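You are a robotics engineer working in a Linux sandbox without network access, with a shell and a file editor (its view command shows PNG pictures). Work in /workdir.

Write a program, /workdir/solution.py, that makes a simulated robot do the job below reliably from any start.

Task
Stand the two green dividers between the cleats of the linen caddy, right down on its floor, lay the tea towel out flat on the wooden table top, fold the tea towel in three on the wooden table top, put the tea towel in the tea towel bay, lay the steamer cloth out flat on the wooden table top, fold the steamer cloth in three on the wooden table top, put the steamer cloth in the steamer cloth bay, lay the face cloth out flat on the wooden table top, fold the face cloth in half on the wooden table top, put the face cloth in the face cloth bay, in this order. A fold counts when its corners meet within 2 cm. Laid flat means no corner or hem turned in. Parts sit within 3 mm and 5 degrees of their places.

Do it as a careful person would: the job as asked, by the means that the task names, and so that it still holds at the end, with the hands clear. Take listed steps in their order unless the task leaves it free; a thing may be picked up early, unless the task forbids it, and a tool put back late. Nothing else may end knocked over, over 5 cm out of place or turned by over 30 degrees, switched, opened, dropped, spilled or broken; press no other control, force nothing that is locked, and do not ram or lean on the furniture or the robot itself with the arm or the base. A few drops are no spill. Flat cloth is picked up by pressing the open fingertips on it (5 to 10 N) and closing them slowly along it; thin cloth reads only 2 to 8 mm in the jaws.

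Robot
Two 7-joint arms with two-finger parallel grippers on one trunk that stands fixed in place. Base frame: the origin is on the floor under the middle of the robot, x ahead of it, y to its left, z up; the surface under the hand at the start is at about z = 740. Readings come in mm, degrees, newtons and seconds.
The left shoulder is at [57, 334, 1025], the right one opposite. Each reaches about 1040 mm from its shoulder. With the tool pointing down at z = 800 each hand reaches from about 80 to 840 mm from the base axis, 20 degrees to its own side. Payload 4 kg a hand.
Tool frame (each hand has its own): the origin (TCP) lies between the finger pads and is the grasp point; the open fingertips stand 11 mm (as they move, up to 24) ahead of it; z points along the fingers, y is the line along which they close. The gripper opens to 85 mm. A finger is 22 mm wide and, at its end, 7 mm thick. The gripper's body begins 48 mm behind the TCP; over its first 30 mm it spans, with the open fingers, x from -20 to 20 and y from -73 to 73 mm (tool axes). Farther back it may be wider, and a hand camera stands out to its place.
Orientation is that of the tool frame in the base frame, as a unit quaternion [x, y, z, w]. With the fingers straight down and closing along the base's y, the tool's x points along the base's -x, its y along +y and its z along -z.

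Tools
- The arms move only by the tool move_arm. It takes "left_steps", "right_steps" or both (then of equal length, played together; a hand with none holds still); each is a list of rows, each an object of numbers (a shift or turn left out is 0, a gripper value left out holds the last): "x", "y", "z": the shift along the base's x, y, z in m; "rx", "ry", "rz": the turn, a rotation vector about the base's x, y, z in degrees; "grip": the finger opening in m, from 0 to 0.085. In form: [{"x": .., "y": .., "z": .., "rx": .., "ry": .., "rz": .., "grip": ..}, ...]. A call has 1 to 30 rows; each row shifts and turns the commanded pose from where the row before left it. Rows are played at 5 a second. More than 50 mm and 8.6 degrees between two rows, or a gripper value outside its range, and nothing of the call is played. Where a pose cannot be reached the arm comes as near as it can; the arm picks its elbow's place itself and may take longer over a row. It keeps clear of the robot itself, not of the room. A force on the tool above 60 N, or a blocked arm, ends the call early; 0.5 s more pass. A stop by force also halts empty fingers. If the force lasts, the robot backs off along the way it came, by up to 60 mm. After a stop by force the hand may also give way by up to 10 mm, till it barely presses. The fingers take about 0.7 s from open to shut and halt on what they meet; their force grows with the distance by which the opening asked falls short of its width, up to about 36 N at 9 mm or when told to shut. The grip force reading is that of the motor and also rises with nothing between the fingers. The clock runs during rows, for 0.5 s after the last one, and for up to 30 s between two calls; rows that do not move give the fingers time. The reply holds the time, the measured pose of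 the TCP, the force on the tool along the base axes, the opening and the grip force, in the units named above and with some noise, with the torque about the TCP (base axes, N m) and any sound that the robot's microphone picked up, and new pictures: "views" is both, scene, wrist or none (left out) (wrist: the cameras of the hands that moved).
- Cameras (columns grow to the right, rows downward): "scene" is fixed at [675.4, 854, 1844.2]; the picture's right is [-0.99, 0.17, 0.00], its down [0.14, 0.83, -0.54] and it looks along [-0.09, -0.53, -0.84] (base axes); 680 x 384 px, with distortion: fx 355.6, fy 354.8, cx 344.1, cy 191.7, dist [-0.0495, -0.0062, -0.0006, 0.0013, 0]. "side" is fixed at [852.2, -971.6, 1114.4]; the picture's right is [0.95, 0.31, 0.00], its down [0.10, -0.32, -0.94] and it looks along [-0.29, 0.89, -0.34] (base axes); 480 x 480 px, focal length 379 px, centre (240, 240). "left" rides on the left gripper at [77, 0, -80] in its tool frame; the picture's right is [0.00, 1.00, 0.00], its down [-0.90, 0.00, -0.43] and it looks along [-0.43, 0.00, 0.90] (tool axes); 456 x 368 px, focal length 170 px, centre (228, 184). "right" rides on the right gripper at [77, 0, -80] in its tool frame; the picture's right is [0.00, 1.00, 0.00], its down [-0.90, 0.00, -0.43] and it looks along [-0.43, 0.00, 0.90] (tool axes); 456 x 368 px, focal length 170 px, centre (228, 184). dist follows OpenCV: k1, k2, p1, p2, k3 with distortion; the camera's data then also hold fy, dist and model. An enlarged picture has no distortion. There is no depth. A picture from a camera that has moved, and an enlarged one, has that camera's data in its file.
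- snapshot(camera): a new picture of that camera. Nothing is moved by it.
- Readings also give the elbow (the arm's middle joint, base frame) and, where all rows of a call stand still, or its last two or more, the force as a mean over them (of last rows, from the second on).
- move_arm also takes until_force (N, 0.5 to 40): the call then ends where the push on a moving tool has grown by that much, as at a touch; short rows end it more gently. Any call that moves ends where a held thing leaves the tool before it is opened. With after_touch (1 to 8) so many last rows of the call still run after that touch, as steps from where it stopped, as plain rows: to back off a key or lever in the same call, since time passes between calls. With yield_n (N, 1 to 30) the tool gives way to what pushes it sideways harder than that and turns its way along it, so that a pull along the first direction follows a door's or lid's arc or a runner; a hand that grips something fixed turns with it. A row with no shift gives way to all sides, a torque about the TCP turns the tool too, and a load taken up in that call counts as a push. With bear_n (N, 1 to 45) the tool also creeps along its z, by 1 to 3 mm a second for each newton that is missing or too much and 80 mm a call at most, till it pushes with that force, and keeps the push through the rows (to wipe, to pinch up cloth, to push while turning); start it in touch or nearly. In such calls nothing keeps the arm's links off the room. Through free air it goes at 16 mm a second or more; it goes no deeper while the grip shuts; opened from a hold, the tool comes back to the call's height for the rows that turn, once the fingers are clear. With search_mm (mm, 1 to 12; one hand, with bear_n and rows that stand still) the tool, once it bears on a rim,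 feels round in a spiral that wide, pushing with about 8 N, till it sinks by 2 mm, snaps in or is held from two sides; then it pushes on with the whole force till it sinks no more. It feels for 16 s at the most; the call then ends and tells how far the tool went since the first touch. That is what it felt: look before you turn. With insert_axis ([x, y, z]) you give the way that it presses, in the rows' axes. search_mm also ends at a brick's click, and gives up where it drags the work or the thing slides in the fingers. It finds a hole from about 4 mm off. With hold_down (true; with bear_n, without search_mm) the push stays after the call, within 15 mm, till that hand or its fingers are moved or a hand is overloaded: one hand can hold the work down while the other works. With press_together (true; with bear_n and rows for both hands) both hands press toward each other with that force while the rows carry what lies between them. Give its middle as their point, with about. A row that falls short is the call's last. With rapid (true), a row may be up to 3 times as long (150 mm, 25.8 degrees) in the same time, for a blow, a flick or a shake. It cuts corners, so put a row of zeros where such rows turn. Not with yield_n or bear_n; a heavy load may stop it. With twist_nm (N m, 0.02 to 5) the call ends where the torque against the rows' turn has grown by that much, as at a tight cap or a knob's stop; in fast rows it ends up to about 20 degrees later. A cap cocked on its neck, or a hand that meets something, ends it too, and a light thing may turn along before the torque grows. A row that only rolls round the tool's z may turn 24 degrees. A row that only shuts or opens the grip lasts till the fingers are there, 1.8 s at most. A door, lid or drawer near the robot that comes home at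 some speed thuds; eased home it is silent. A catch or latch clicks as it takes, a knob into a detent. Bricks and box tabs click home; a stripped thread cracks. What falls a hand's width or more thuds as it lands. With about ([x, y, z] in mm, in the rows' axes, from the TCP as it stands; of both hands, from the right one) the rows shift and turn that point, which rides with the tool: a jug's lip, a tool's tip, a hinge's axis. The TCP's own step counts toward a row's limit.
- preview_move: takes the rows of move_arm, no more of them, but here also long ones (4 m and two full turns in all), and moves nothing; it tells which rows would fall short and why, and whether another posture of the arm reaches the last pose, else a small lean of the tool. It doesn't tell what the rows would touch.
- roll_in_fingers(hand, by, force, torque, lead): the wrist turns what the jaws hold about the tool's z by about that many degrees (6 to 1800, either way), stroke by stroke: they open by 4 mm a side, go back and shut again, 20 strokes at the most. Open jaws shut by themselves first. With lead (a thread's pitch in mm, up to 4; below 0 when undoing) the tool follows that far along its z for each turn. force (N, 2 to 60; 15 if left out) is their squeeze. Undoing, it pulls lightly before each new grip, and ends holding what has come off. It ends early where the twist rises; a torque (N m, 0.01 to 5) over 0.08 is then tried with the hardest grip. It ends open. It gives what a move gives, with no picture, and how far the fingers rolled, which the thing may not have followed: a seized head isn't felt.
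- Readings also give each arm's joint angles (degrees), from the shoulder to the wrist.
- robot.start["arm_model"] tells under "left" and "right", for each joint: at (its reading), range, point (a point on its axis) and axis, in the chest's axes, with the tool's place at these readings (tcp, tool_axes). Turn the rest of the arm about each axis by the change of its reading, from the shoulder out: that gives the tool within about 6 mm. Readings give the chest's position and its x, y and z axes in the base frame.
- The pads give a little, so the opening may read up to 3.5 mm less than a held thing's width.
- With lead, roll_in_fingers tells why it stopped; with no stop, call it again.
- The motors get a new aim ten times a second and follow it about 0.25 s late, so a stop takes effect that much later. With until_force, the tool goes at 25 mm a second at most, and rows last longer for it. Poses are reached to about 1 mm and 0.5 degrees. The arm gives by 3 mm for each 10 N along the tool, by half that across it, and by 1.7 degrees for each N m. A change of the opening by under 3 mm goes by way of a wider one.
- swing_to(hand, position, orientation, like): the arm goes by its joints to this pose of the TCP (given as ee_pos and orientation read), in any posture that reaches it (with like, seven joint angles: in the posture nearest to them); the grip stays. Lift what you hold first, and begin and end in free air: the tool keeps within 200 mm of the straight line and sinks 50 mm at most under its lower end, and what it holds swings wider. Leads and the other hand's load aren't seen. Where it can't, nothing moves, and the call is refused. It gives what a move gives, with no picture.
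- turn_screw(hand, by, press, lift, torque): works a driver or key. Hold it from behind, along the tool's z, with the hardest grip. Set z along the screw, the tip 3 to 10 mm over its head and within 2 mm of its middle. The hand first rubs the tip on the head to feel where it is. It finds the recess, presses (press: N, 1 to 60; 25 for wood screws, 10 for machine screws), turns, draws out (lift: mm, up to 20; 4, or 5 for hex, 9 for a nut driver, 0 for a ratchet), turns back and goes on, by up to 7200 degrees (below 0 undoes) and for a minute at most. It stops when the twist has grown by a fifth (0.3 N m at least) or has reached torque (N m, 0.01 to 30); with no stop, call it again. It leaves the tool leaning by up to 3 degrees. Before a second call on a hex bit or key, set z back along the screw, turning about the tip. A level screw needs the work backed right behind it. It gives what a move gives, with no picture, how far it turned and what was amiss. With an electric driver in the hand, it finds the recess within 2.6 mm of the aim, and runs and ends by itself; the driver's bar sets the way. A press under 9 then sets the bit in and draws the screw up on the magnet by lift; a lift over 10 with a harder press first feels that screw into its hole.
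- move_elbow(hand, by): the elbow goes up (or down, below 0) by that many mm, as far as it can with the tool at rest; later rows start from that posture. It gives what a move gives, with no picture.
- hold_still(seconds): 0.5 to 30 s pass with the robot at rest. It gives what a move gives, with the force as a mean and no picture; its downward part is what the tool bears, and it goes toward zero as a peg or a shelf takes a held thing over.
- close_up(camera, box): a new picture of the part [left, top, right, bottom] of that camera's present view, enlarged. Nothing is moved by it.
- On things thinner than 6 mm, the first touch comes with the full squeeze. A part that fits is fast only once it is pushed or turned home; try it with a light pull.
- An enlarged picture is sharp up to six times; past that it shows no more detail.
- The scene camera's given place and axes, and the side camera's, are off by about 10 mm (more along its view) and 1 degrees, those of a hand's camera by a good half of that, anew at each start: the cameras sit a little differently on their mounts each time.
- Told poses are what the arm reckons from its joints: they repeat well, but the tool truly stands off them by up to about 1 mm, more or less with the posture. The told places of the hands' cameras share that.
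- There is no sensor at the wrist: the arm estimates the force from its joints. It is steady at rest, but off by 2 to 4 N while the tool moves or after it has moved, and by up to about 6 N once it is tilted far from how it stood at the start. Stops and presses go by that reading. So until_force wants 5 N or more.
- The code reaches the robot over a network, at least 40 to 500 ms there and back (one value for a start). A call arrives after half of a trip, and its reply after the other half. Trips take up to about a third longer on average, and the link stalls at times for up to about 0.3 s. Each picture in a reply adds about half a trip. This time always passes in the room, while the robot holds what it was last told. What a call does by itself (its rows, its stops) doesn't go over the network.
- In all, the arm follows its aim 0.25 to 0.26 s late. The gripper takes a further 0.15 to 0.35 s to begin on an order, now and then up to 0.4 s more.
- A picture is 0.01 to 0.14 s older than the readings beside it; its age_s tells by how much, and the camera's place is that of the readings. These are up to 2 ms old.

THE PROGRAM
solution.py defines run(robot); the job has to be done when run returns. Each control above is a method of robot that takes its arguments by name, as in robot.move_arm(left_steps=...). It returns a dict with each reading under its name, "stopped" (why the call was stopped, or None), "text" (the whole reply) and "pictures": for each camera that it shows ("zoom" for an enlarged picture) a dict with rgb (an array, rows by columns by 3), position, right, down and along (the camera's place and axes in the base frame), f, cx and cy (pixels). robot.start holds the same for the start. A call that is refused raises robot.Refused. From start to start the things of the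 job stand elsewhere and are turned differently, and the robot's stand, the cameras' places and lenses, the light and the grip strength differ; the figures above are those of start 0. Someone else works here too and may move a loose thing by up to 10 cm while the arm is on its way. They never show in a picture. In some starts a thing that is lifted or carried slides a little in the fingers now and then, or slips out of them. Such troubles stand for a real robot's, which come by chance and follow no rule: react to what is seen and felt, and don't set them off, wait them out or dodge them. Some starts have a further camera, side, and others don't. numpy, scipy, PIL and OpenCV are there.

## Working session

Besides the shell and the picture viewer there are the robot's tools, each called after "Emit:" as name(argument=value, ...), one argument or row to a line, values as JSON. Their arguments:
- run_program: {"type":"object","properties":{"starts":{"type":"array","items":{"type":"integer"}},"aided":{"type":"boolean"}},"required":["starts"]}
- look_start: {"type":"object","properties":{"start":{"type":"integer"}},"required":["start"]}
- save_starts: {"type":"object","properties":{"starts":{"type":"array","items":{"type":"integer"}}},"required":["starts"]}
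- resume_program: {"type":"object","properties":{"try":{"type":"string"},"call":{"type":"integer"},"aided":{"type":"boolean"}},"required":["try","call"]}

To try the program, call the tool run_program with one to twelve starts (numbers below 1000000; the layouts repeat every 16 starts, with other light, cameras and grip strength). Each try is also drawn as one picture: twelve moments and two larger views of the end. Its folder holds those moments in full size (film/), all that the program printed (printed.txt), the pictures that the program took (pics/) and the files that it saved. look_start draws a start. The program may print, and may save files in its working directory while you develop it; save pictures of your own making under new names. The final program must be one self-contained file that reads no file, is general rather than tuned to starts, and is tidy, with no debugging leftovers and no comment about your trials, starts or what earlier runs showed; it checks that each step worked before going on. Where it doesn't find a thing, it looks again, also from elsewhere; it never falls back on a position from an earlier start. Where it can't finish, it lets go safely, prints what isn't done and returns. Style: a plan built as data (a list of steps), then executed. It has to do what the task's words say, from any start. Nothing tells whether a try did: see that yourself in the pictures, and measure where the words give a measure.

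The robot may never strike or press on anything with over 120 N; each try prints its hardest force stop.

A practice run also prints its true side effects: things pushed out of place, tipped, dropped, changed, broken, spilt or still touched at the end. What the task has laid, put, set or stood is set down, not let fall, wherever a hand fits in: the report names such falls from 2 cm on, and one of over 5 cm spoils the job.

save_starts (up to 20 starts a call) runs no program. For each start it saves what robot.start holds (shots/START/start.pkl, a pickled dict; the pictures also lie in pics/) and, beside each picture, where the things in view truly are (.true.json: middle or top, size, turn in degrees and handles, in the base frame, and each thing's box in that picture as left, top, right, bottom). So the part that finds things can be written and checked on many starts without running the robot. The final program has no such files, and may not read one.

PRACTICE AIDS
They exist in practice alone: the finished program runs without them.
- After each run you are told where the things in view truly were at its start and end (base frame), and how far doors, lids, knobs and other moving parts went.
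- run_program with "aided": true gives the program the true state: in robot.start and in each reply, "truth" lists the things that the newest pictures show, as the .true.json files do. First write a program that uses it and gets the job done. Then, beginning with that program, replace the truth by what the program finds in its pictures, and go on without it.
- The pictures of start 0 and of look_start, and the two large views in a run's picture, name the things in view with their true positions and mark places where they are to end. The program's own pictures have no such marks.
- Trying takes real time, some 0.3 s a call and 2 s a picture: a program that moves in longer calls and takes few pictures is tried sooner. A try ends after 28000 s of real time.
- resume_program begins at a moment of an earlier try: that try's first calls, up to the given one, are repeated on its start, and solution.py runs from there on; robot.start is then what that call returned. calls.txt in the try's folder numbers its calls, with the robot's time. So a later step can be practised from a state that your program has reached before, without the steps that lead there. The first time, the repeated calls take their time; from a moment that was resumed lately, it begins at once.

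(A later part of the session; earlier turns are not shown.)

View /tmp/m.png

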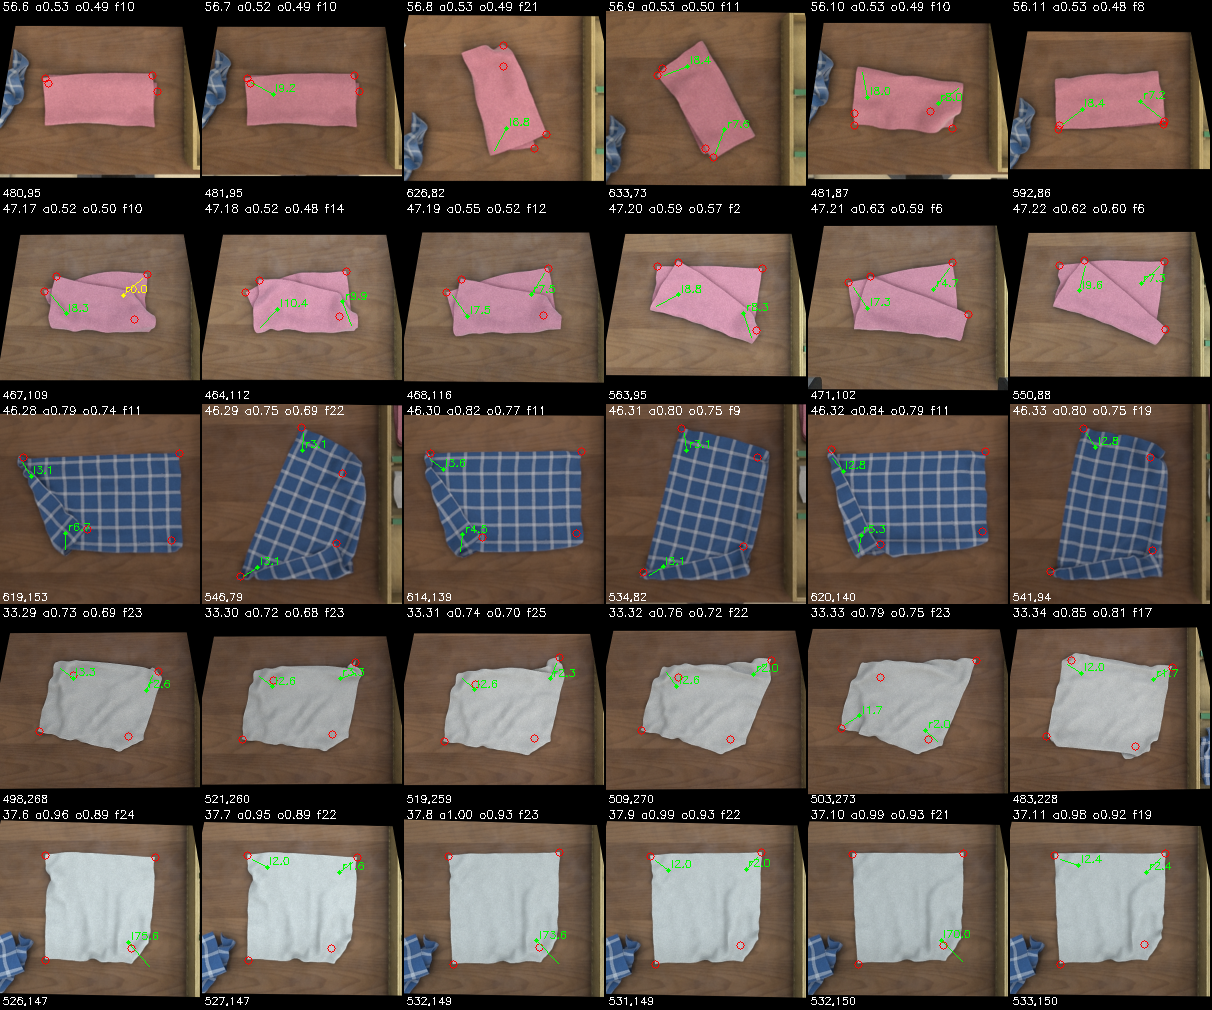

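```bash
cd /workdir; grep -n "LOOK 3 " runs/038_start49/log.txt | head -1; awk '/^LOOK 2 /,/^LOOK 4 /' runs/038_start49/log.txt | sed 's/ j\[[^]]*\]//g; s/ F\[[^]]*\]//g' | cut -c1-150; grep -h "real=" runs/038_start49/log.txt | tail -1 | cut -c1-40;  grep -h "real=" runs/038_start50/log.txt | tail -1 | cut -c1-40; for t in 100 200 400 800; do grep -h "real=" runs/038_start49/log.txt | awk -v T=$t '{split($2,a,"="); if(a[2]>T){print $2,$3; exit}}'; done; grep -h "real=" runs/040_start49/log.txt | sed -n '1p;$p' | cut -c1-30
```

```text
112:LOOK 3 lay_flat steamer cloth area 0.54 sides [230. 175. 170. 254.] fault 25 [[612, 131, 746], [769, 277, 742], [528, 271, 741], [484, 331, 750]] open 0.51 top 766 sides [237, 214, 241, 75]
LOOK 2 lay_flat steamer cloth area 0.48 sides [270. 131. 269. 167.] fault 60 [[552, 258, 740], [465, 261, 742], [538, 252, 761], [768, 248, 741]] open
  #112 t=216.6 real=546 move_arm 10  L [493.5, 274.8, 820.7] o38.0/0 | R [488.9, -129.8, 968.3] o0.0/18
STROKE take [('left', [477.0, 267.0], -64, 0)] turn 154 end [698. 243.] cost 26
  #114 t=218.5 real=551 move_arm 3  L [494.7, 274.2, 766.6] o38.0/0
  #115 t=220.3 real=557 move_arm 5 {'bear_n': 9.0} L [495.7, 274.2, 763.4] o38.3/2
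  #116 t=222.9 real=569 move_arm 9 {'bear_n': 9.0} L [512.8, 281.6, 764.6] o2.0/28
OPEN hang_by_tip [2.0] 
  #117 t=223.9 real=574 move_arm 1  L [512.0, 282.7, 772.4] o2.0/28
NOTE grip [(2.0, 28)]
  #118 t=229.3 real=597 move_arm 23  L [356.4, 242.2, 1077.0] o2.0/28
  #119 t=233.5 real=616 move_arm 16  L [698.5, 243.4, 770.8] o2.0/28
STROKE unpinch [('left', [477.0, 267.0], -64, 0)] turn 154 end [698. 243.] cost 26
  #120 t=234.5 real=620 move_arm 1  L [698.7, 243.5, 766.5] o2.0/28
  #121 t=236.3 real=626 move_arm 5 {'bear_n': 6} L [699.3, 243.3, 764.7] o2.0/28
  #122 t=239.3 real=640 move_arm 10 {'bear_n': 6} L [733.9, 243.1, 761.2] o47.9/0
  #123 t=240.5 real=645 move_arm 2  L [733.4, 243.0, 828.4] o47.5/0
  #124 t=244.2 real=651 move_arm 14  L [543.9, 243.3, 1122.2] o85.1/0 | R [488.8, -129.9, 968.3] o0.0/18
LOOK 3 lay_flat steamer cloth area 0.54 sides [230. 175. 170. 254.] fault 25 [[612, 131, 746], [769, 277, 742], [528, 271, 741], [484, 331, 750]] open
  #127 t=249.2 real=662 move_arm 10  L [498.1, 304.3, 821.1] o38.3/0 | R [604.3, 162.2, 823.8] o38.0/0
STROKE take [('left', [490.0, 321.0], 28, 0), ('right', [612.0, 145.0], 16, 8)] turn -35 end [449. 243.] cost 55
  #130 t=252.3 real=671 move_arm 3  L [498.7, 304.0, 765.8] o38.3/0 | R [603.0, 162.1, 766.7] o38.0/0
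  #131 t=254.1 real=677 move_arm 5 {'bear_n': 9.0} L [499.7, 304.0, 762.8] o38.9/1 | R [604.1, 164.2, 764.9] o38.3/2
  #132 t=256.7 real=686 move_arm 9 {'bear_n': 9.0} L [509.0, 288.5, 764.3] o8.9/26 | R [601.8, 181.2, 766.1] o2.0/20
OPEN hang_by_hem [8.9, 2.0] 
  #133 t=257.7 real=691 move_arm 1  L [507.5, 287.8, 771.1] o8.9/25 | R [599.2, 181.2, 770.8] o1.7/20
NOTE grip [(8.9, 25), (1.7, 20)]
  #134 t=260.2 real=702 move_arm 8  L [685.2, 317.2, 990.0] o8.9/26 | R [692.6, 169.8, 991.2] o1.7/20
  #135 t=262.4 real=709 move_arm 11 {'until_force': 6} L [682.1, 320.7, 988.9] o9.2/26 | R [690.7, 161.9, 990.7] o1.7/20
     STOP stopped in row 7 (left hand): the force on the tool changed by as much as was asked; the commanded pose now li
SPAN 141 148
  #136 t=265.6 real=724 move_arm 12  L [430.8, 316.4, 770.9] o8.9/26 | R [447.7, 168.2, 771.5] o1.7/20
STROKE unpinch [('left', [490.0, 321.0], 28, 1), ('right', [612.0, 145.0], 16, 1)] turn -35 end [449. 243.] cost 55
  #137 t=266.6 real=727 move_arm 1  L [430.8, 315.7, 766.0] o8.9/26 | R [448.0, 168.8, 768.5] o2.0/20
  #138 t=268.4 real=732 move_arm 5 {'bear_n': 6} L [431.4, 316.0, 764.6] o8.9/26 | R [448.2, 168.8, 768.2] o2.0/20
  #139 t=271.2 real=742 move_arm 10 {'bear_n': 6} L [426.2, 339.9, 761.7] o48.5/1 | R [428.9, 145.6, 762.5] o48.5/0
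  #140 t=272.4 real=745 move_arm 2  L [423.3, 340.6, 829.4] o47.9/0 | R [428.4, 145.7, 831.3] o47.9/0
  #141 t=275.2 real=750 move_arm 10  L [510.1, 242.7, 1121.8] o84.8/0 | R [489.0, -130.7, 969.0] o47.9/0
LOOK 4 lay_flat steamer cloth area 0.86 sides [252. 148. 276. 259.] fault 12 [[413, 128, 744], [666, 131, 741], [653, 323, 741], [426, 376, 744]] open
  #565 t=1179.8 real=3539 move_arm 2  L 
  #200 t=332.2 real=720 move_arm 2  R [5
t=101.2 real=188
t=200.9 real=497
t=401.3 real=1150
t=800.4 real=2493
  #1 t=349.6 real=3 move_arm 4
  #47 t=413.1 real=186 move_ar
```

```bash
cd /workdir; cat dev/lib.py; cat dev/corners.py | head -40; ls runs | sed 's/_start.*//' | uniq -c | tr '\n' ' '; for r in runs/*/looks.pkl; do echo $r; done | sed 's/_start.*//' | uniq -c | tr '\n' ' '
```

```text
import pickle, json, glob, os, sys
from PIL import Image
for _f in sorted(glob.glob('/workdir/dev/p[0-9]*_*.py')): exec(compile(open(_f).read(), _f, 'exec'))
def load(f):
    d = json.load(open(f[:-4] + '.json')); d = {k: (np.array(v) if isinstance(v, list) else v) for k, v in d.items()}
    d['rgb'] = np.array(Image.open(f).convert('RGB')); return d
def show(ims, cols=3, out='/tmp/m.png', flip=False):
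    ims = [np.stack([i] * 3, -1) if i.ndim == 2 else i for i in ims]
    ims = [np.clip(i, 0, 255).astype(np.uint8) if i.dtype != bool else i.astype(np.uint8) * 255 for i in ims]
    if flip: ims = [i[::-1, ::-1] for i in ims]
    h = max(i.shape[0] for i in ims) + 2; w = max(i.shape[1] for i in ims) + 2; cols = min(cols, len(ims))
    W = np.zeros((h * ((len(ims) + cols - 1) // cols), w * cols, 3), np.uint8)
    for k, i in enumerate(ims): W[k // cols * h:k // cols * h + i.shape[0], k % cols * w:k % cols * w + i.shape[1]] = i
    Image.fromarray(W).save(out)
def V(*a): return np.array(a, float)
exec(open('/workdir/dev/looks.py').read().split("if __name__")[0])
def corner_ims(d, tag, half=45, size=150):
    cl,s=shape_of(d); v=View(d['pic'],d['mount']); out=[]
    for q in d['truth']['own_corners']:
        q=np.array(q); f=s.frame[np.argmin(np.linalg.norm(s.frame-q[:2],axis=1))]
        m=f+unit(s.centre-f)*20; cell=2*half/size
        p=Plan(v,m-half,m+half,d['z']+cl.thickness,cell); im=p.rgb[::-1,::-1][:size,:size].copy()
        P=lambda xy: tuple(np.int32(np.round((m+half-np.asarray(xy)[:2])[::-1]/cell)).tolist())
        cv2.circle(im,P(q),3,(255,0,0)); cv2.circle(im,P(f),2,(0,255,0),-1)
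        cv2.putText(im,'%s z%d d%d'%(tag,q[2],length(q[:2]-f)),(2,10),0,0.35,(255,255,0))
        out.append(im)
    return out
if __name__=='__main__':
    ims=[]
    for a in sys.argv[2:]:
        r,*rest=a.split(':'); D=pickle.load(open('/workdir/runs/%s_start%s/looks.pkl'%tuple(r.split('/')),'rb'))
        ks=[k for part in rest[0].split(',') for k in (range(int(part.split('-')[0]),min(len(D),int(part.split('-')[-1])+1)))]
        for k in ks: ims+=corner_ims(D[k],'%s.%d'%(r.split('/')[1],k))
    show(ims,int(sys.argv[1]))
      1 002       3 003      12 004       6 005      12 006       1 007       1 008       1 009       1 010       1 011       1 012       1 013       1 014       1 015       1 016      12 017      12 018       1 019       1 020       1 021       1 022      12 023       1 024       1 025       1 026       1 027       1 028       1 029       1 030       1 031       1 032      12 033       1 034       1 035       1 036       1 037      12 038       1 039       1 040       4 runs/006       1 runs/007       1 runs/008       1 runs/009       1 runs/010       1 runs/011       1 runs/012       1 runs/013      12 runs/017       6 runs/018       1 runs/019       1 runs/020       1 runs/021       1 runs/022       9 runs/023       1 runs/024       1 runs/025       1 runs/026       1 runs/027       1 runs/028       1 runs/029       1 runs/030       1 runs/031       1 runs/032      11 runs/033       1 runs/035       1 runs/036       1 runs/037      10 runs/038       1 runs/039       1 runs/040 
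```

```bash
cd /workdir; wc -l dev/p[0-9]_*.py; cat dev/p0_head.py dev/p1_arms.py
```

```text
   58 dev/p0_head.py
  189 dev/p1_arms.py
  179 dev/p2_view.py
  205 dev/p3_bench.py
  211 dev/p4_dividers.py
  146 dev/p5_shape.py
  197 dev/p6_grip.py
  343 dev/p7_cloth.py
   38 dev/p8_plan.py
 1566 total
"""Fit the dividers into the linen caddy, then flatten, fold and stow three cloths."""
import itertools
import math
from collections import Counter, namedtuple
from functools import cached_property

import cv2
import numpy as np
from scipy.ndimage import gaussian_filter1d, minimum_filter1d
from scipy.optimize import least_squares
from scipy.spatial.transform import Rotation

HANDS = ("left", "right")
UP = np.array([0.0, 0.0, 1.0])


class Trouble(Exception):
    """A step did not work out as planned."""


class Undone(Trouble):
    """A cloth is no longer flat or folded, so its steps start over."""


def unit(v):
    v = np.asarray(v, float)
    return v / max(np.linalg.norm(v), 1e-9)


def length(v):
    return float(np.linalg.norm(v))


def across(v):
    """The plane vector v turned a quarter to the left."""
    return np.array([-v[1], v[0]])


def at(xy, z):
    return np.array([xy[0], xy[1], z], float)


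def heading(v):
    return math.degrees(math.atan2(v[1], v[0]))


def bearing(degrees):
    return np.array([math.cos(math.radians(degrees)), math.sin(math.radians(degrees))])


def turned(v, degrees):
    cos, sin = bearing(degrees)
    return cos * v + sin * across(v)


def wrap(degrees, period=360.0):
    return (degrees + period / 2) % period - period / 2


# ---------------------------------------------------------------- arms

Pose = namedtuple("Pose", "pos rot grip", defaults=(None, None, None))

WRIST_TO_TCP = 309.5
UPPER_ARM, FOREARM, ARM_RADIUS = 421.0, 314.5, 60.0
TIP = 24.0
HAND_BALLS = np.array([(0, 20, -2, 20), (0, -20, -2, 20), (0, 34, -55, 32), (0, -34, -55, 32), (0, 0, -120, 50), (82, 0, -85, 30),
                       (60, 0, -185, 36), (-55, 0, -125, 30), (0, 0, -200, 50), (0, 0, -255, 50)], float)


def tool(yaw=0.0, pitch=0.0, roll=0.0):
    """Fingers down, camera on the side that yaw points to; pitch swings the fingertips to that side, roll to the left."""
    return Rotation.from_euler("ZYX", [yaw, -pitch, 180.0 + roll], degrees=True)


def yaw_of(pose):
    return heading(pose.rot.apply([0, -1, 0])) - 90


def tips_of(pose):
    return pose.pos + TIP * pose.rot.apply(UP)


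def raised(pose, height, grip=None):
    return Pose(pose.pos + height * UP, pose.rot, grip)


def pivoted(pose, point, axis, degrees):
    """The pose turned about an axis through a point."""
    turn = Rotation.from_rotvec(degrees * np.asarray(axis), degrees=True)
    return Pose(point + turn.apply(pose.pos - point), turn * pose.rot, pose.grip)


def shifted(pose, shift):
    return pose._replace(pos=pose.pos + shift)


def between(start, end, share):
    turn = (end.rot * start.rot.inv()).as_rotvec()
    return Pose(start.pos + share * (end.pos - start.pos), Rotation.from_rotvec(share * turn) * start.rot)


def balls(pose):
    """Centres of the balls that enclose a hand."""
    return pose.pos + pose.rot.apply(HAND_BALLS[:, :3])


class Arms:
    """Moves both arms through absolute poses and knows what they can reach."""

    def __init__(self, robot):
        self.robot = robot
        self.state = dict(robot.start)
        self.model = robot.start["arm_model"]
        self.chest = np.array(robot.start["chest position"], float)
        self.shoulder = {h: self.chest + self.model[h]["point"][1] for h in HANDS}
        self.aim = {h: self.measured(h) for h in HANDS}
        self.grip = {h: self.opening(h) for h in HANDS}

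    def measured(self, hand):
        return Pose(np.array(self.state[hand + "_ee_pos"], float), Rotation.from_quat(self.state[hand + "_orientation"]))

    def opening(self, hand):
        return self.state[hand + "_opening"]

    def holds(self, hand):
        return self.grip[hand] == 0 and self.opening(hand) > 0.5

    def force(self, hand):
        return np.array(self.state[hand + "_force"], float)

    def azimuth(self, hand, place):
        return heading(place[:2] - self.shoulder[hand][:2])

    def limb(self, hand, pose):
        """The places of the elbow, held up, and of the wrist."""
        span = pose.pos - WRIST_TO_TCP * pose.rot.apply(UP) - self.shoulder[hand]
        along = (UPPER_ARM ** 2 - FOREARM ** 2 + span @ span) / (2 * length(span))
        upward = unit(UP - unit(span)[2] * unit(span))
        elbow = along * unit(span) + math.sqrt(max(UPPER_ARM ** 2 - along ** 2, 0)) * upward
        return self.shoulder[hand] + elbow, self.shoulder[hand] + span

    def slack(self, hand, pose):
        """Room left before the pose is out of reach with the elbow up, in mm or degrees; below 0 if it is."""
        (camera_side, _, fingers), (elbow, wrist) = pose.rot.as_matrix().T, self.limb(hand, pose)
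        reach = length(wrist - self.shoulder[hand])
        sideways = at(across(bearing(self.azimuth(hand, wrist))), 0)
        wrist_bend = math.degrees(math.acos(np.clip(unit(wrist - elbow) @ fingers, -1, 1)))
        twist = math.degrees(math.atan2(camera_side @ sideways, camera_side @ np.cross(fingers, sideways)))
        return min(715 - reach, reach - 265, 108 - wrist_bend, 155 - abs(twist))

    def gap(self, poses):
        """The room between the two arms with their hands in these poses."""
        bodies = []
        for hand, pose in poses.items():
            elbow, wrist = self.limb(hand, pose)
            links = np.r_[np.linspace(wrist, elbow, 6), np.linspace(elbow, self.shoulder[hand], 7)[1:4]]
            bodies.append((np.r_[balls(pose), links], np.r_[HAND_BALLS[:, 3], np.full(len(links), ARM_RADIUS)]))
        (one, radii), (other, other_radii) = bodies
        return float((np.linalg.norm(one[:, None] - other, axis=-1) - radii[:, None] - other_radii).min())

    def path_gap(self, paths):
        """The least room between the arms while both hands run through their poses in step."""
        legs = zip(*map(itertools.pairwise, paths.values()))
        return min(self.gap({hand: between(*ends, share) for hand, ends in zip(paths, leg)}) for leg in legs for share in (1 / 3, 2 / 3, 1))

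    def forward(self, hand, joints):
        """Tool pose and Jacobian for joint angles in degrees."""
        model = self.model[hand]
        rot, shift, axes, points = np.eye(3), np.zeros(3), [], []
        for axis, point, turn in zip(np.array(model["axis"]), np.array(model["point"]), np.radians(joints - model["at"])):
            axes.append(rot @ axis)
            points.append(rot @ point + shift)
            step = Rotation.from_rotvec(unit(axis) * turn).as_matrix()
            rot, shift = rot @ step, shift + rot @ (point - step @ point)
        tcp = rot @ model["tcp"] + shift
        jacobian = np.vstack([np.cross(axes, tcp - points).T / 300, np.transpose(axes)])
        return Pose(tcp + self.chest, Rotation.from_matrix(rot @ np.transpose(model["tool_axes"]))), jacobian

    def posture(self, hand, pose):
        """Joint angles that reach the pose with the elbow straight up."""
        joints = np.array([-heading(pose.pos - self.shoulder[hand]), 25, 0, 85, 0, 60, 0], float)
        if self.model[hand]["axis"][0][2] > 0:
            joints[0] *= -1
        free = [0, 1, 3, 4, 5, 6]
        for _ in range(60):
            now, jacobian = self.forward(hand, joints)
            error = np.r_[(pose.pos - now.pos) / 300, (pose.rot * now.rot.inv()).as_rotvec()]
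            if length(error) < 1e-3:
                break
            j = jacobian[:, free]
            joints[free] += np.clip(np.degrees(j.T @ np.linalg.solve(j @ j.T + 0.003 * np.eye(6), error)), -15, 15)
        return wrap(joints)

    def swing(self, hand, pose):
        """Go to the pose by the joints, ending with the elbow up."""
        self.state.update(self.robot.swing_to(hand=hand, position=pose.pos.tolist(), orientation=pose.rot.as_quat().tolist(),
                                              like=self.posture(hand, pose).tolist()))
        self.aim[hand] = self.measured(hand)

    def rows(self, paths, speed, rapid):
        """Rows that take the hands through their waypoints in step; leaves aim at the ends."""
        shift_limit, turn_limit = (149.0, 25.0) if rapid else (49.5, 8.4)
        rows = {h: [] for h in paths}
        for leg in itertools.zip_longest(*paths.values(), fillvalue=Pose()):
            changes = {}
            for hand, goal in zip(paths, leg):
                start = self.aim[hand]
                end = Pose(start.pos if goal.pos is None else goal.pos, start.rot if goal.rot is None else goal.rot)
                changes[hand] = (end.pos - start.pos, (end.rot * start.rot.inv()).as_rotvec(degrees=True), goal.grip)
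                self.aim[hand] = end
            count = max(1, *(math.ceil(max(length(shift) / min(speed / 5, shift_limit), length(turn) / turn_limit) - 1e-6)
                             for shift, turn, _ in changes.values()))
            for hand, (shift, turn, grip) in changes.items():
                row = dict(zip(("x", "y", "z", "rx", "ry", "rz"), (np.r_[shift / 1000, turn] / count).tolist()))
                if grip is not None:
                    row["grip"], self.grip[hand] = grip / 1000, grip
                rows[hand] += [row] * count
        return rows

    def move(self, paths, speed=250.0, **options):
        """Follow a pose or a list of poses with each hand named; tells whether they all arrived."""
        paths = {h: [p] if isinstance(p, Pose) else list(p) for h, p in paths.items()}
        rapid = speed > 250
        if rapid:
            options["rapid"] = True
        rows = self.rows(paths, speed, rapid)
        for first in range(0, max(map(len, rows.values())), 30):
            reply = self.robot.move_arm(**{h + "_steps": r[first:first + 30] for h, r in rows.items()}, **options)
            self.state.update(reply)
            if reply["stopped"] or "out of reach" in reply["text"]:
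                break
        astray = any(length(self.measured(hand).pos - self.aim[hand].pos) > 20 for hand in paths) and "bear_n" not in options
        self.aim.update({hand: self.measured(hand) for hand in paths})
        return not (reply["stopped"] or "out of reach" in reply["text"] or astray)

    def go(self, paths, speed=250.0):
        """A move that has to arrive."""
        if not self.move(paths, speed):
            raise Trouble("the arm did not get there: %s" % (self.state["stopped"] or "out of reach"))

    def settle(self, hand, pose):
        """Close in on a pose as exactly as the arm allows."""
        for _ in range(3):
            self.go({hand: [pose, Pose()]}, 100)
            if length(self.aim[hand].pos - pose.pos) < 0.7:
                break
```

```bash
cd /workdir; cat dev/p2_view.py dev/p3_bench.py
```

```text
# ---------------------------------------------------------------- pictures

HAND_OUTLINE = [(0.0, 0.66), (0.42, 0.66), (0.28, 0.42), (0.26, 0.12), (0.56, 0.12), (0.92, 0.42), (1.6, 0.62), (1.6, 1.3), (0.0, 1.3)]

WOOD, PINE, GREEN, BLUE, PINK, GREY = range(6)
COLOURS = np.array([(0.29, -0.24, 0.0), (0.13, -0.42, 0.10), (-0.33, -0.30, -0.08),
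                    (-0.28, 0.25, 0.0), (0.38, 0.09, 0.08), (0.01, -0.01, 0.14)], np.float32)


def disc(radius):
    return cv2.getStructuringElement(cv2.MORPH_ELLIPSE, (2 * round(radius) + 1,) * 2)


def morph(mask, operation, radius):
    return cv2.morphologyEx(mask.astype(np.uint8), operation, disc(radius)) > 0


def blobs(mask):
    """The connected parts of a mask, largest first."""
    _, labels, stats, _ = cv2.connectedComponentsWithStats(mask.astype(np.uint8))
    return (labels == 1 + k for k in np.argsort(-stats[1:, cv2.CC_STAT_AREA]))


def nearest(values, centres):
    return np.argmin([((values - centre) ** 2).sum(-1) for centre in centres], 0)


class Box(namedtuple("Box", "centre angle size")):
    """A rectangle on the table; its first size runs along the heading angle."""

    def point(self, local):
        along = bearing(self.angle)
        return self.centre + np.asarray(local, float) @ [along, across(along)]

    def local(self, xy):
        along = bearing(self.angle)
        return (xy - self.centre) @ np.transpose([along, across(along)])

    def holds(self, xy, margin=0.0):
        return np.all(np.abs(self.local(xy)) < np.array(self.size) / 2 + margin, axis=-1)

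    def corners(self, margin=0.0):
        return self.point(np.array([(-1, -1), (1, -1), (1, 1), (-1, 1)]) * (np.array(self.size) / 2 + margin))


class View:
    """One picture with the geometry of its hand camera; mount is the correction of the camera's told place."""

    def __init__(self, picture, mount, opening=85.0):
        self.picture, self.opening = picture, opening
        told = Rotation.from_matrix(np.transpose([picture[k] for k in ("right", "down", "along")]))
        self.axes = (told * Rotation.from_rotvec(mount[3:], degrees=True)).as_matrix()
        self.eye = picture["position"] + told.apply(mount[:3])
        self.focal = picture["f"]
        self.centre = np.array([picture["cx"], picture["cy"]]) - 0.5

    def pixels(self, points):
        local = (np.asarray(points, float) - self.eye) @ self.axes
        return local[..., :2] / np.maximum(local[..., 2:], 1.0) * self.focal + self.centre

    def on_level(self, pixels, z):
        slopes = (np.asarray(pixels, float) - self.centre) / self.focal
        rays = np.concatenate([slopes, np.ones_like(slopes[..., :1])], -1) @ self.axes.T
        return (self.eye + rays * (z - self.eye[2]) / rays[..., 2:])[..., :2]

    def clear_part(self):
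        """The pixels that the hand's own fingers do not cover."""
        clear = np.ones(self.picture["rgb"].shape[:2], np.uint8)
        outline = np.array(HAND_OUTLINE if self.opening > 80 else [(0.0, 0.08), (0.56, 0.08), *HAND_OUTLINE[5:]])
        for side in (1, -1):
            cv2.fillPoly(clear, [np.int32(outline * (side, 1) * self.focal + self.centre)], 0)
        return cv2.erode(clear, disc(1), borderValue=0)


class Plan:
    """A view redrawn as a map of one level: rows run along x, columns along y."""

    def __init__(self, view, low, high, z, cell=1.0):
        self.view, self.low, self.z, self.cell = view, np.array(low, float), z, cell
        xs, ys = (np.arange(a, b, cell) for a, b in zip(low, high))
        grid = np.stack(np.broadcast_arrays(xs[:, None], ys[None, :], z), -1)
        where = view.pixels(grid).astype(np.float32)
        self.rgb = cv2.remap(view.picture["rgb"], where, None, cv2.INTER_CUBIC)
        self.seen = cv2.remap(view.clear_part(), where, None, cv2.INTER_NEAREST) > 0

    def xy(self, cells):
        """Base-frame places of (column, row) cells."""
        return self.low + np.asarray(cells, float)[..., ::-1] * self.cell

    def cells(self, xy):
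        return ((np.asarray(xy, float) - self.low) / self.cell)[..., ::-1]

    def places(self, mask):
        return self.xy(np.argwhere(mask)[:, ::-1])

    def inside(self, polygon):
        return cv2.fillPoly(np.zeros(self.seen.shape, np.uint8), [np.int32(np.round(self.cells(polygon)))], 1) > 0

    def sample(self, image, xy):
        return cv2.remap(image.astype(np.float32), self.cells(xy).astype(np.float32), None, cv2.INTER_LINEAR)

    @cached_property
    def classes(self):
        """The nearest of COLOURS for each cell, -1 where unseen; the colours adapt to the light of this picture."""
        logs = np.log(cv2.GaussianBlur(self.rgb.astype(np.float32), (0, 0), 0.8) + 4)
        colour = np.stack([logs[..., 0] - logs[..., 1], logs[..., 2] - logs[..., 1], 0.25 * (logs.mean(-1) - 4.6)], -1)
        sample, centres = colour[self.seen][::17], COLOURS.copy()
        for _ in range(3):
            labels = nearest(sample, centres)
            for k in range(len(centres)):
                if (labels == k).sum() * self.cell ** 2 > 300:
                    centres[k] = COLOURS[k] + np.clip(np.median(sample[labels == k], 0) - COLOURS[k], -0.09, 0.09)
        return np.where(self.seen, nearest(colour, centres), -1)

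    def fit(self, image, box, patches, reaches):
        """Shift and turn a box until its patches (middle, size) frame bright parts of the image; also tells the share of each side that fits."""
        points, normals = [], []
        for (middle, size), axis, side in itertools.product(patches, (0, 1), (-1, 1)):
            normal = side * np.eye(2)[axis]
            for share in np.linspace(-0.35, 0.35, 9):
                points.append(middle + (normal / 2 + share * np.eye(2)[1 - axis]) * size)
                normals.append(normal)
        points, normals = np.array(points), np.array(normals)
        terms = np.c_[normals, np.radians(points[:, 0] * normals[:, 1] - points[:, 1] * normals[:, 0]), np.abs(normals)]
        for reach in reaches:
            steps = np.arange(-reach, reach + 0.1, 0.5)
            profiles = self.sample(cv2.GaussianBlur(image.astype(np.float32), (0, 0), 1.0), box.point(points[:, None] + steps[:, None] * normals[:, None]))
            fall = -np.gradient(profiles, axis=1)
            weights = np.maximum(fall - 0.6 * fall.max(1, keepdims=True), 0) + 1e-9
            offsets = weights @ steps / weights.sum(1)
            result = least_squares(lambda change: terms @ change - offsets, np.zeros(5), loss="soft_l1", f_scale=0.5)
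            box = box._replace(centre=box.point(result.x[:2]), angle=box.angle + result.x[2])
        fits = (np.abs(result.fun) < 1.2) & (fall.max(1) > 0.25 * np.median(fall.max(1))) & (np.abs(result.x[3:]).max() < 4.5)
        return box, fits.reshape(len(patches), 4, -1).mean((0, 2))

    def grain(self):
        grey = np.log(self.rgb.astype(np.float32).sum(-1) + 30)
        return cv2.GaussianBlur(grey, (0, 0), 1.0) - cv2.GaussianBlur(grey, (0, 0), 5.0)


def grain_matches(one, other, surface, search):
    """Places in two plans of equal extent at which the same patch of wood grain shows."""
    half = 20
    grains = [p.grain() for p in (one, other)]
    bare = [cv2.erode(np.uint8(morph(np.isin(p.classes, surface), cv2.MORPH_CLOSE, 2)), np.ones((2 * half + 15,) * 2), borderValue=0) for p in (one, other)]
    room = half + search
    pairs = []
    for r, c in itertools.product(*(range(room, n - room, half) for n in one.seen.shape)):
        if bare[0][r, c] and bare[1][r, c]:
            fit = cv2.matchTemplate(grains[1][r - room:r + room, c - room:c + room], grains[0][r - half:r + half, c - half:c + half], cv2.TM_CCOEFF_NORMED)
            _, best, _, (u, v) = cv2.minMaxLoc(fit)
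            if best > 0.5 and 0 < u < 2 * search and 0 < v < 2 * search:
                peak = [(a - b) / (2 * (a + b - 2 * best) - 1e-9) for a, b in (fit[v, [u - 1, u + 1]], fit[[v - 1, v + 1], u])]
                pairs.append([(c, r), (c + u - search + peak[0], r + v - search + peak[1])])
    return one.xy(np.reshape(pairs, (-1, 2, 2)) - 0.5)


def camera_mount(pictures, low, high, z, surface):
    """The correction of a hand camera's place that makes the table look the same in all these pictures."""
    mount = np.zeros(6)
    for search in (22, 4):
        plans = [Plan(View(p, mount), low, high, z, 1.3) for p in pictures]
        links = []
        for pair in itertools.combinations(range(len(plans)), 2):
            places = grain_matches(plans[pair[0]], plans[pair[1]], surface, search)
            links.append([(k, plans[k].view.pixels(np.insert(places[:, side], 2, z, 1))) for side, k in enumerate(pair)])

        def misfit(trial):
            views = [View(p, trial) for p in pictures]
            gaps = [views[i].on_level(a, z) - views[j].on_level(b, z) for (i, a), (j, b) in links]
            return np.r_[np.concatenate(gaps).ravel(), trial / (6, 6, 6, 0.7, 0.7, 0.7)]

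        for scale in (5.0, 1.0):
            mount = least_squares(misfit, mount, loss="cauchy", f_scale=scale, x_scale=(6, 6, 6, 1, 1, 1)).x
    if (np.abs(misfit(mount)) < 1).sum() < 120:
        raise Trouble("too little of the table shows to true the hand camera on it")
    return mount


# ---------------------------------------------------------------- the table and the caddy

CADDY_SIZE, CADDY_FLOOR, CADDY_RIM, CLEAT_HEIGHT = (481.0, 316.0), 6.0, 45.0, 33.0
DIVIDER_TOP, DIVIDER_HEIGHT = np.array([298.0, 12.0]), 43.0
SLOTS = {"far": 68.5, "near": -61.5}
Marks = namedtuple("Marks", "colour height patches")
LABELS = Marks(GREY, CADDY_FLOOR, [(np.array([along, 0.0]), np.array([32.0, 150.0])) for along in (-149.3, 3.6, 153.1)])
SEATED_DIVIDERS = Marks(GREEN, CADDY_FLOOR + DIVIDER_HEIGHT, [(np.array([along, 0.0]), DIVIDER_TOP[::-1]) for along in SLOTS.values()])
ROOM = ((130.0, -620.0), (1100.0, 1020.0))
COUNTER_CORNER = (40.0, 265.0)
CAMERA = (77.0, 0.0, -80.0)


def find_table(plans):
    """The near right and far left corners of the wooden top in plans of equal extent."""
    wood = np.sum([p.classes == WOOD for p in plans], 0) > 0.5 * np.sum([p.seen for p in plans], 0)
    top = next(blobs(morph(wood, cv2.MORPH_OPEN, 4)), None)
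    if top is None or top.sum() * plans[0].cell ** 2 < 1e5:
        raise Trouble("no wooden table top in view")
    rows, columns = (np.flatnonzero(top.sum(axis) * plans[0].cell > 70) for axis in (1, 0))
    return plans[0].xy((columns[0], rows[0])), plans[0].xy((columns[-1], rows[-1]))


def find_caddy(view, z, marks):
    """The caddy, placed by the white labels on its floor or by the dividers in it; None if they do not show."""
    plan = Plan(view, *ROOM, z + marks.height, 3.0)
    marked = np.float32(plan.classes == marks.colour)
    ground = np.float32(plan.classes == PINE if marks is LABELS else plan.seen & (plan.classes != marks.colour))
    best = (0.0, None)
    for angle in range(-18, 19, 2):
        inner, border = np.zeros((2, 151, 151), np.float32)
        for middle, size in marks.patches:
            patch = Box(turned(middle, angle), angle, size)
            for stencil, margin in ((inner, 0), (border, 15)):
                cv2.fillPoly(stencil, [np.int32(patch.corners(margin)[:, ::-1] / plan.cell + 75.5)], 1)
        border -= inner
        score = cv2.filter2D(marked, -1, inner / inner.sum()) * cv2.filter2D(ground, -1, border / border.sum())
        _, peak, _, cell = cv2.minMaxLoc(score)
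        if peak > best[0]:
            best = (peak, Box(plan.xy(cell), angle, CADDY_SIZE))
    if best[0] < (0.25 if marks is LABELS else 0.45):
        return None
    plan = Plan(view, best[1].centre - 240, best[1].centre + 240, z + marks.height, 0.8)
    if marks is LABELS:
        caddy, shares = plan.fit(plan.rgb[..., 2], best[1], marks.patches, (7, 4, 3))
        return caddy if shares.mean() > 0.55 else None
    return plan.fit(plan.classes == GREEN, best[1], marks.patches, (14, 12))[0]


class Bench:
    """Knows the table and the caddy, and takes the hands and their cameras about over them."""

    def __init__(self, robot):
        self.robot = robot
        self.arms = Arms(robot)
        self.mount = {hand: np.zeros(6) for hand in HANDS}
        self.z = 740.0
        self.low, self.high = np.array(ROOM)
        self.caddy = None
        self.last_lay = {}
        self.places, self.leading_edges = {}, {}
        self.misses, self.doubted = [], np.zeros(2)

    def stances(self, hand, tips, yaw, grip=None, level=False):
        """The poses with the fingertips here, the most upright first; level keeps both tips equally high."""
        axis = at(across(bearing(yaw if level else self.arms.azimuth(hand, tips))), 0)
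        for lean in sorted(range(-32, 33 if tips[2] < self.z + 60 else 57, 4), key=abs):
            rot = Rotation.from_rotvec(-lean * axis, degrees=True) * tool(yaw)
            pose = Pose(tips + 11 * abs(math.sin(math.radians(lean))) * UP - TIP * rot.apply(UP), rot, grip)
            if self.arms.slack(hand, pose) > 0 and self.clear(pose):
                yield pose

    def stance(self, hand, tips, yaw, grip=None, level=False):
        return next(self.stances(hand, tips, yaw, grip, level), None)

    def within_reach(self, hand, pose):
        """The pose itself, or one that leans enough to put the fingertips in the same place."""
        return pose if self.arms.slack(hand, pose) > -8 else self.stance(hand, tips_of(pose), yaw_of(pose), pose.grip) or pose

    def clear(self, pose):
        """Whether the hand's body stays off the table and off the counter at the table's near left corner."""
        (x, y, z), radius = balls(pose)[2:].T, HAND_BALLS[2:, 3]
        at_counter = (x - radius < self.low[0] + COUNTER_CORNER[0]) & (y + radius > self.high[1] - COUNTER_CORNER[1])
        return not np.any(at_counter & (z - radius < self.z + 260) | (z - radius < self.z + 15))

    def on_table(self, xy, margin):
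        """Whether a place is on the table and this far from the caddy."""
        return bool(np.all((self.low + 4 < xy) & (xy < self.high - 4))) and not self.caddy.holds(xy, margin)

    def approach(self, hand, goal, height):
        """Waypoints from where the hand is, not lower than this height on the way, to the goal."""
        start = self.arms.aim[hand]
        height = min(height, max(start.pos[2], goal.pos[2]) + length((goal.pos - start.pos)[:2]) / 2)
        first = self.within_reach(hand, raised(start, max(height - start.pos[2], 0)))
        last = self.within_reach(hand, raised(goal, max(height - goal.pos[2], 0), goal.grip))
        twists = [wrap(yaw_of(p) - self.arms.azimuth(hand, p.pos)) for p in (start, goal)]
        middle = between(first, last, 0.5)
        if abs(twists[0] - twists[1]) > 140 or self.arms.slack(hand, middle) < 0:
            tips = tips_of(middle)
            middle = self.stance(hand, tips, self.arms.azimuth(hand, tips) + np.mean(twists)) or middle
        return [start, first, middle._replace(grip=goal.grip), last, goal]

    def travel(self, goals, height=120.0):
        """Take hands through free air to these poses, together or in turn so that they keep apart."""
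        routes = {hand: self.approach(hand, goal, self.z + height) for hand, goal in goals.items()}
        for order in ([list(goals)], [[h] for h in goals], [[h] for h in reversed(goals)]):
            now, gaps = dict(self.arms.aim), []
            for group in order:
                gaps.append(self.arms.path_gap({h: routes[h] if h in group else [now[h]] * 5 for h in HANDS}))
                now.update({h: goals[h] for h in group})
            if min(gaps) > min(0.0, self.arms.gap(self.arms.aim) - 1):
                for group in order:
                    self.arms.go({hand: routes[hand][1:] for hand in group})
                return
        if all(length(self.arms.aim[h].pos - self.rest(h).pos) < 10 for h in HANDS):
            raise Trouble("the hands would meet")
        self.arms.go({hand: self.approach(hand, self.rest(hand), self.z + height)[1:] for hand in HANDS})
        self.travel(goals, height)

    def rest(self, hand):
        """A pose in which the hand is out of the other's way."""
        side = self.caddy.centre[1] + (-20 if hand == "right" else 680)
        return Pose(np.array([self.caddy.centre[0] - 40, side, self.z + 230]), tool(0, 10))

    def camera_over(self, hand, xy, height, yaw=0.0, pitch=5.0):
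        """A pose with the hand's camera this high over a place, or as near to it as the arm reaches."""
        outward = bearing(self.arms.azimuth(hand, xy))
        for nudge, lean in itertools.product((0, -40, 40, -80, 80, -140, 140, -220, -320, -450), (0, 7, -7, 14, 21, 28)):
            rot = Rotation.from_rotvec(-lean * at(across(outward), 0), degrees=True) * tool(yaw, pitch)
            pose = Pose(at(xy + nudge * outward, self.z + height) - rot.apply(CAMERA), rot, 85.0)
            if self.arms.slack(hand, pose) > 0 and self.clear(pose):
                return pose
        raise Trouble("no place to look from")

    def view(self, hand, around=None):
        """A new picture of the hand's camera, enlarged to these points if any are given."""
        if around is None:
            return View(self.robot.snapshot(camera=hand)["pictures"][hand], self.mount[hand], self.arms.opening(hand))
        pose = self.arms.measured(hand)
        slopes = (around - pose.pos - pose.rot.apply(CAMERA)) @ pose.rot.apply([(0, 1, 0), (-0.9, 0, -0.43), (-0.43, 0, 0.9)]).T
        pixels = slopes[:, :2] / slopes[:, 2:] * 170 + (228, 184)
        half = min(max(np.ptp(pixels, axis=0) / (456, 368)) / 2 + 0.02, 0.5) * np.array([456, 368])
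        middle = np.clip((pixels.min(0) + pixels.max(0)) / 2, half, (456, 368) - half)
        box = [round(v) for v in (*(middle - half), *(middle + half))]
        return View(self.robot.close_up(camera=hand, box=box)["pictures"]["zoom"], self.mount[hand])

    def survey(self):
        """Find the table and the caddy, and true each hand camera on pictures from several sides."""
        starts = {"left": (520, 400), "right": (520, -250)}
        for hand in HANDS:
            self.arms.swing(hand, Pose(at(starts[hand], self.z + 390), tool(0, 18)))
        views = {hand: [self.view(hand)] for hand in HANDS}
        self.low, self.high = find_table([Plan(views[h][0], *ROOM, self.z, 4.0) for h in HANDS])
        self.caddy = find_caddy(views["right"][0], self.z, LABELS)
        if self.caddy is None:
            self.search_caddy(LABELS)
        centres = {"left": self.caddy.centre + (20, 640), "right": self.caddy.centre}
        for offset, height, yaw, pitch in (((20, 60), 330, 75, 15), ((-90, 0), 300, 0, 25), ((70, -60), 310, -75, 15)):
            self.travel({hand: self.camera_over(hand, centres[hand] + offset, height, yaw, pitch) for hand in HANDS})
            for hand in HANDS:
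                views[hand].append(self.view(hand))
        self.feel_table(Plan(views["left"][2], self.low, self.high, self.z, 4.0))
        floor = self.caddy.corners(20)
        areas = {"left": ((self.low[0], floor[:, 1].max()), self.high, self.z, (WOOD,)),
                 "right": (floor.min(0), floor.max(0), self.z + CADDY_FLOOR, (PINE, GREY))}
        for hand in HANDS:
            self.mount[hand] = camera_mount([v.picture for v in views[hand]], *areas[hand])
        self.low, self.high = find_table([Plan(View(v.picture, self.mount[h]), *ROOM, self.z, 4.0) for h in HANDS for v in views[h]])

    def feel_table(self, plan):
        """Touch a bare spot of the table to learn its height."""
        room = cv2.distanceTransform(np.pad(np.uint8(plan.classes == WOOD), 1), cv2.DIST_L2, 3)[1:-1, 1:-1] * plan.cell
        spots = plan.places(room > min(70, 0.8 * room.max()))
        spot = spots[np.argmin(np.linalg.norm(spots - self.arms.aim["left"].pos[:2], axis=1))]
        above = self.stance("left", at(spot, self.z + 22), yaw_of(self.arms.aim["left"]), 0.0)
        self.travel({"left": above})
        if self.arms.move({"left": raised(above, -50)}, 25, until_force=7):
            raise Trouble("the table is not where it seemed")
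        self.z = tips_of(self.arms.measured("left"))[2]
        self.arms.go({"left": raised(above, 150)})

    def search_caddy(self, marks):
        """Look for the caddy with the right hand, from more than one place if need be; gives the view that shows it."""
        first = self.caddy.centre if self.caddy else np.array([560.0, -200.0])
        for offset, height, yaw in (((0, 0), 340, 90), ((0, 0), 450, 0), ((0, 120), 480, 0), ((0, -120), 480, 0)):
            self.travel({"right": self.camera_over("right", first + offset, height, yaw, 8)})
            view = self.view("right")
            caddy = find_caddy(view, self.z, marks)
            if caddy:
                self.caddy = caddy
                return view
        raise Trouble("the caddy is not to be found")

    def free_hands(self):
        """Set down whatever is still held, and lift the hands."""
        for hand in HANDS:
            now = self.arms.aim[hand]
            if self.arms.holds(hand):
                self.arms.move({hand: raised(now, self.z - tips_of(now)[2])}, 25, until_force=8)
                self.arms.move({hand: Pose(grip=30.0)})
            now = self.arms.aim[hand]
            if tips_of(now)[2] < self.z + 60:
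                self.arms.move({hand: self.within_reach(hand, raised(now, 70))}, 120)
```

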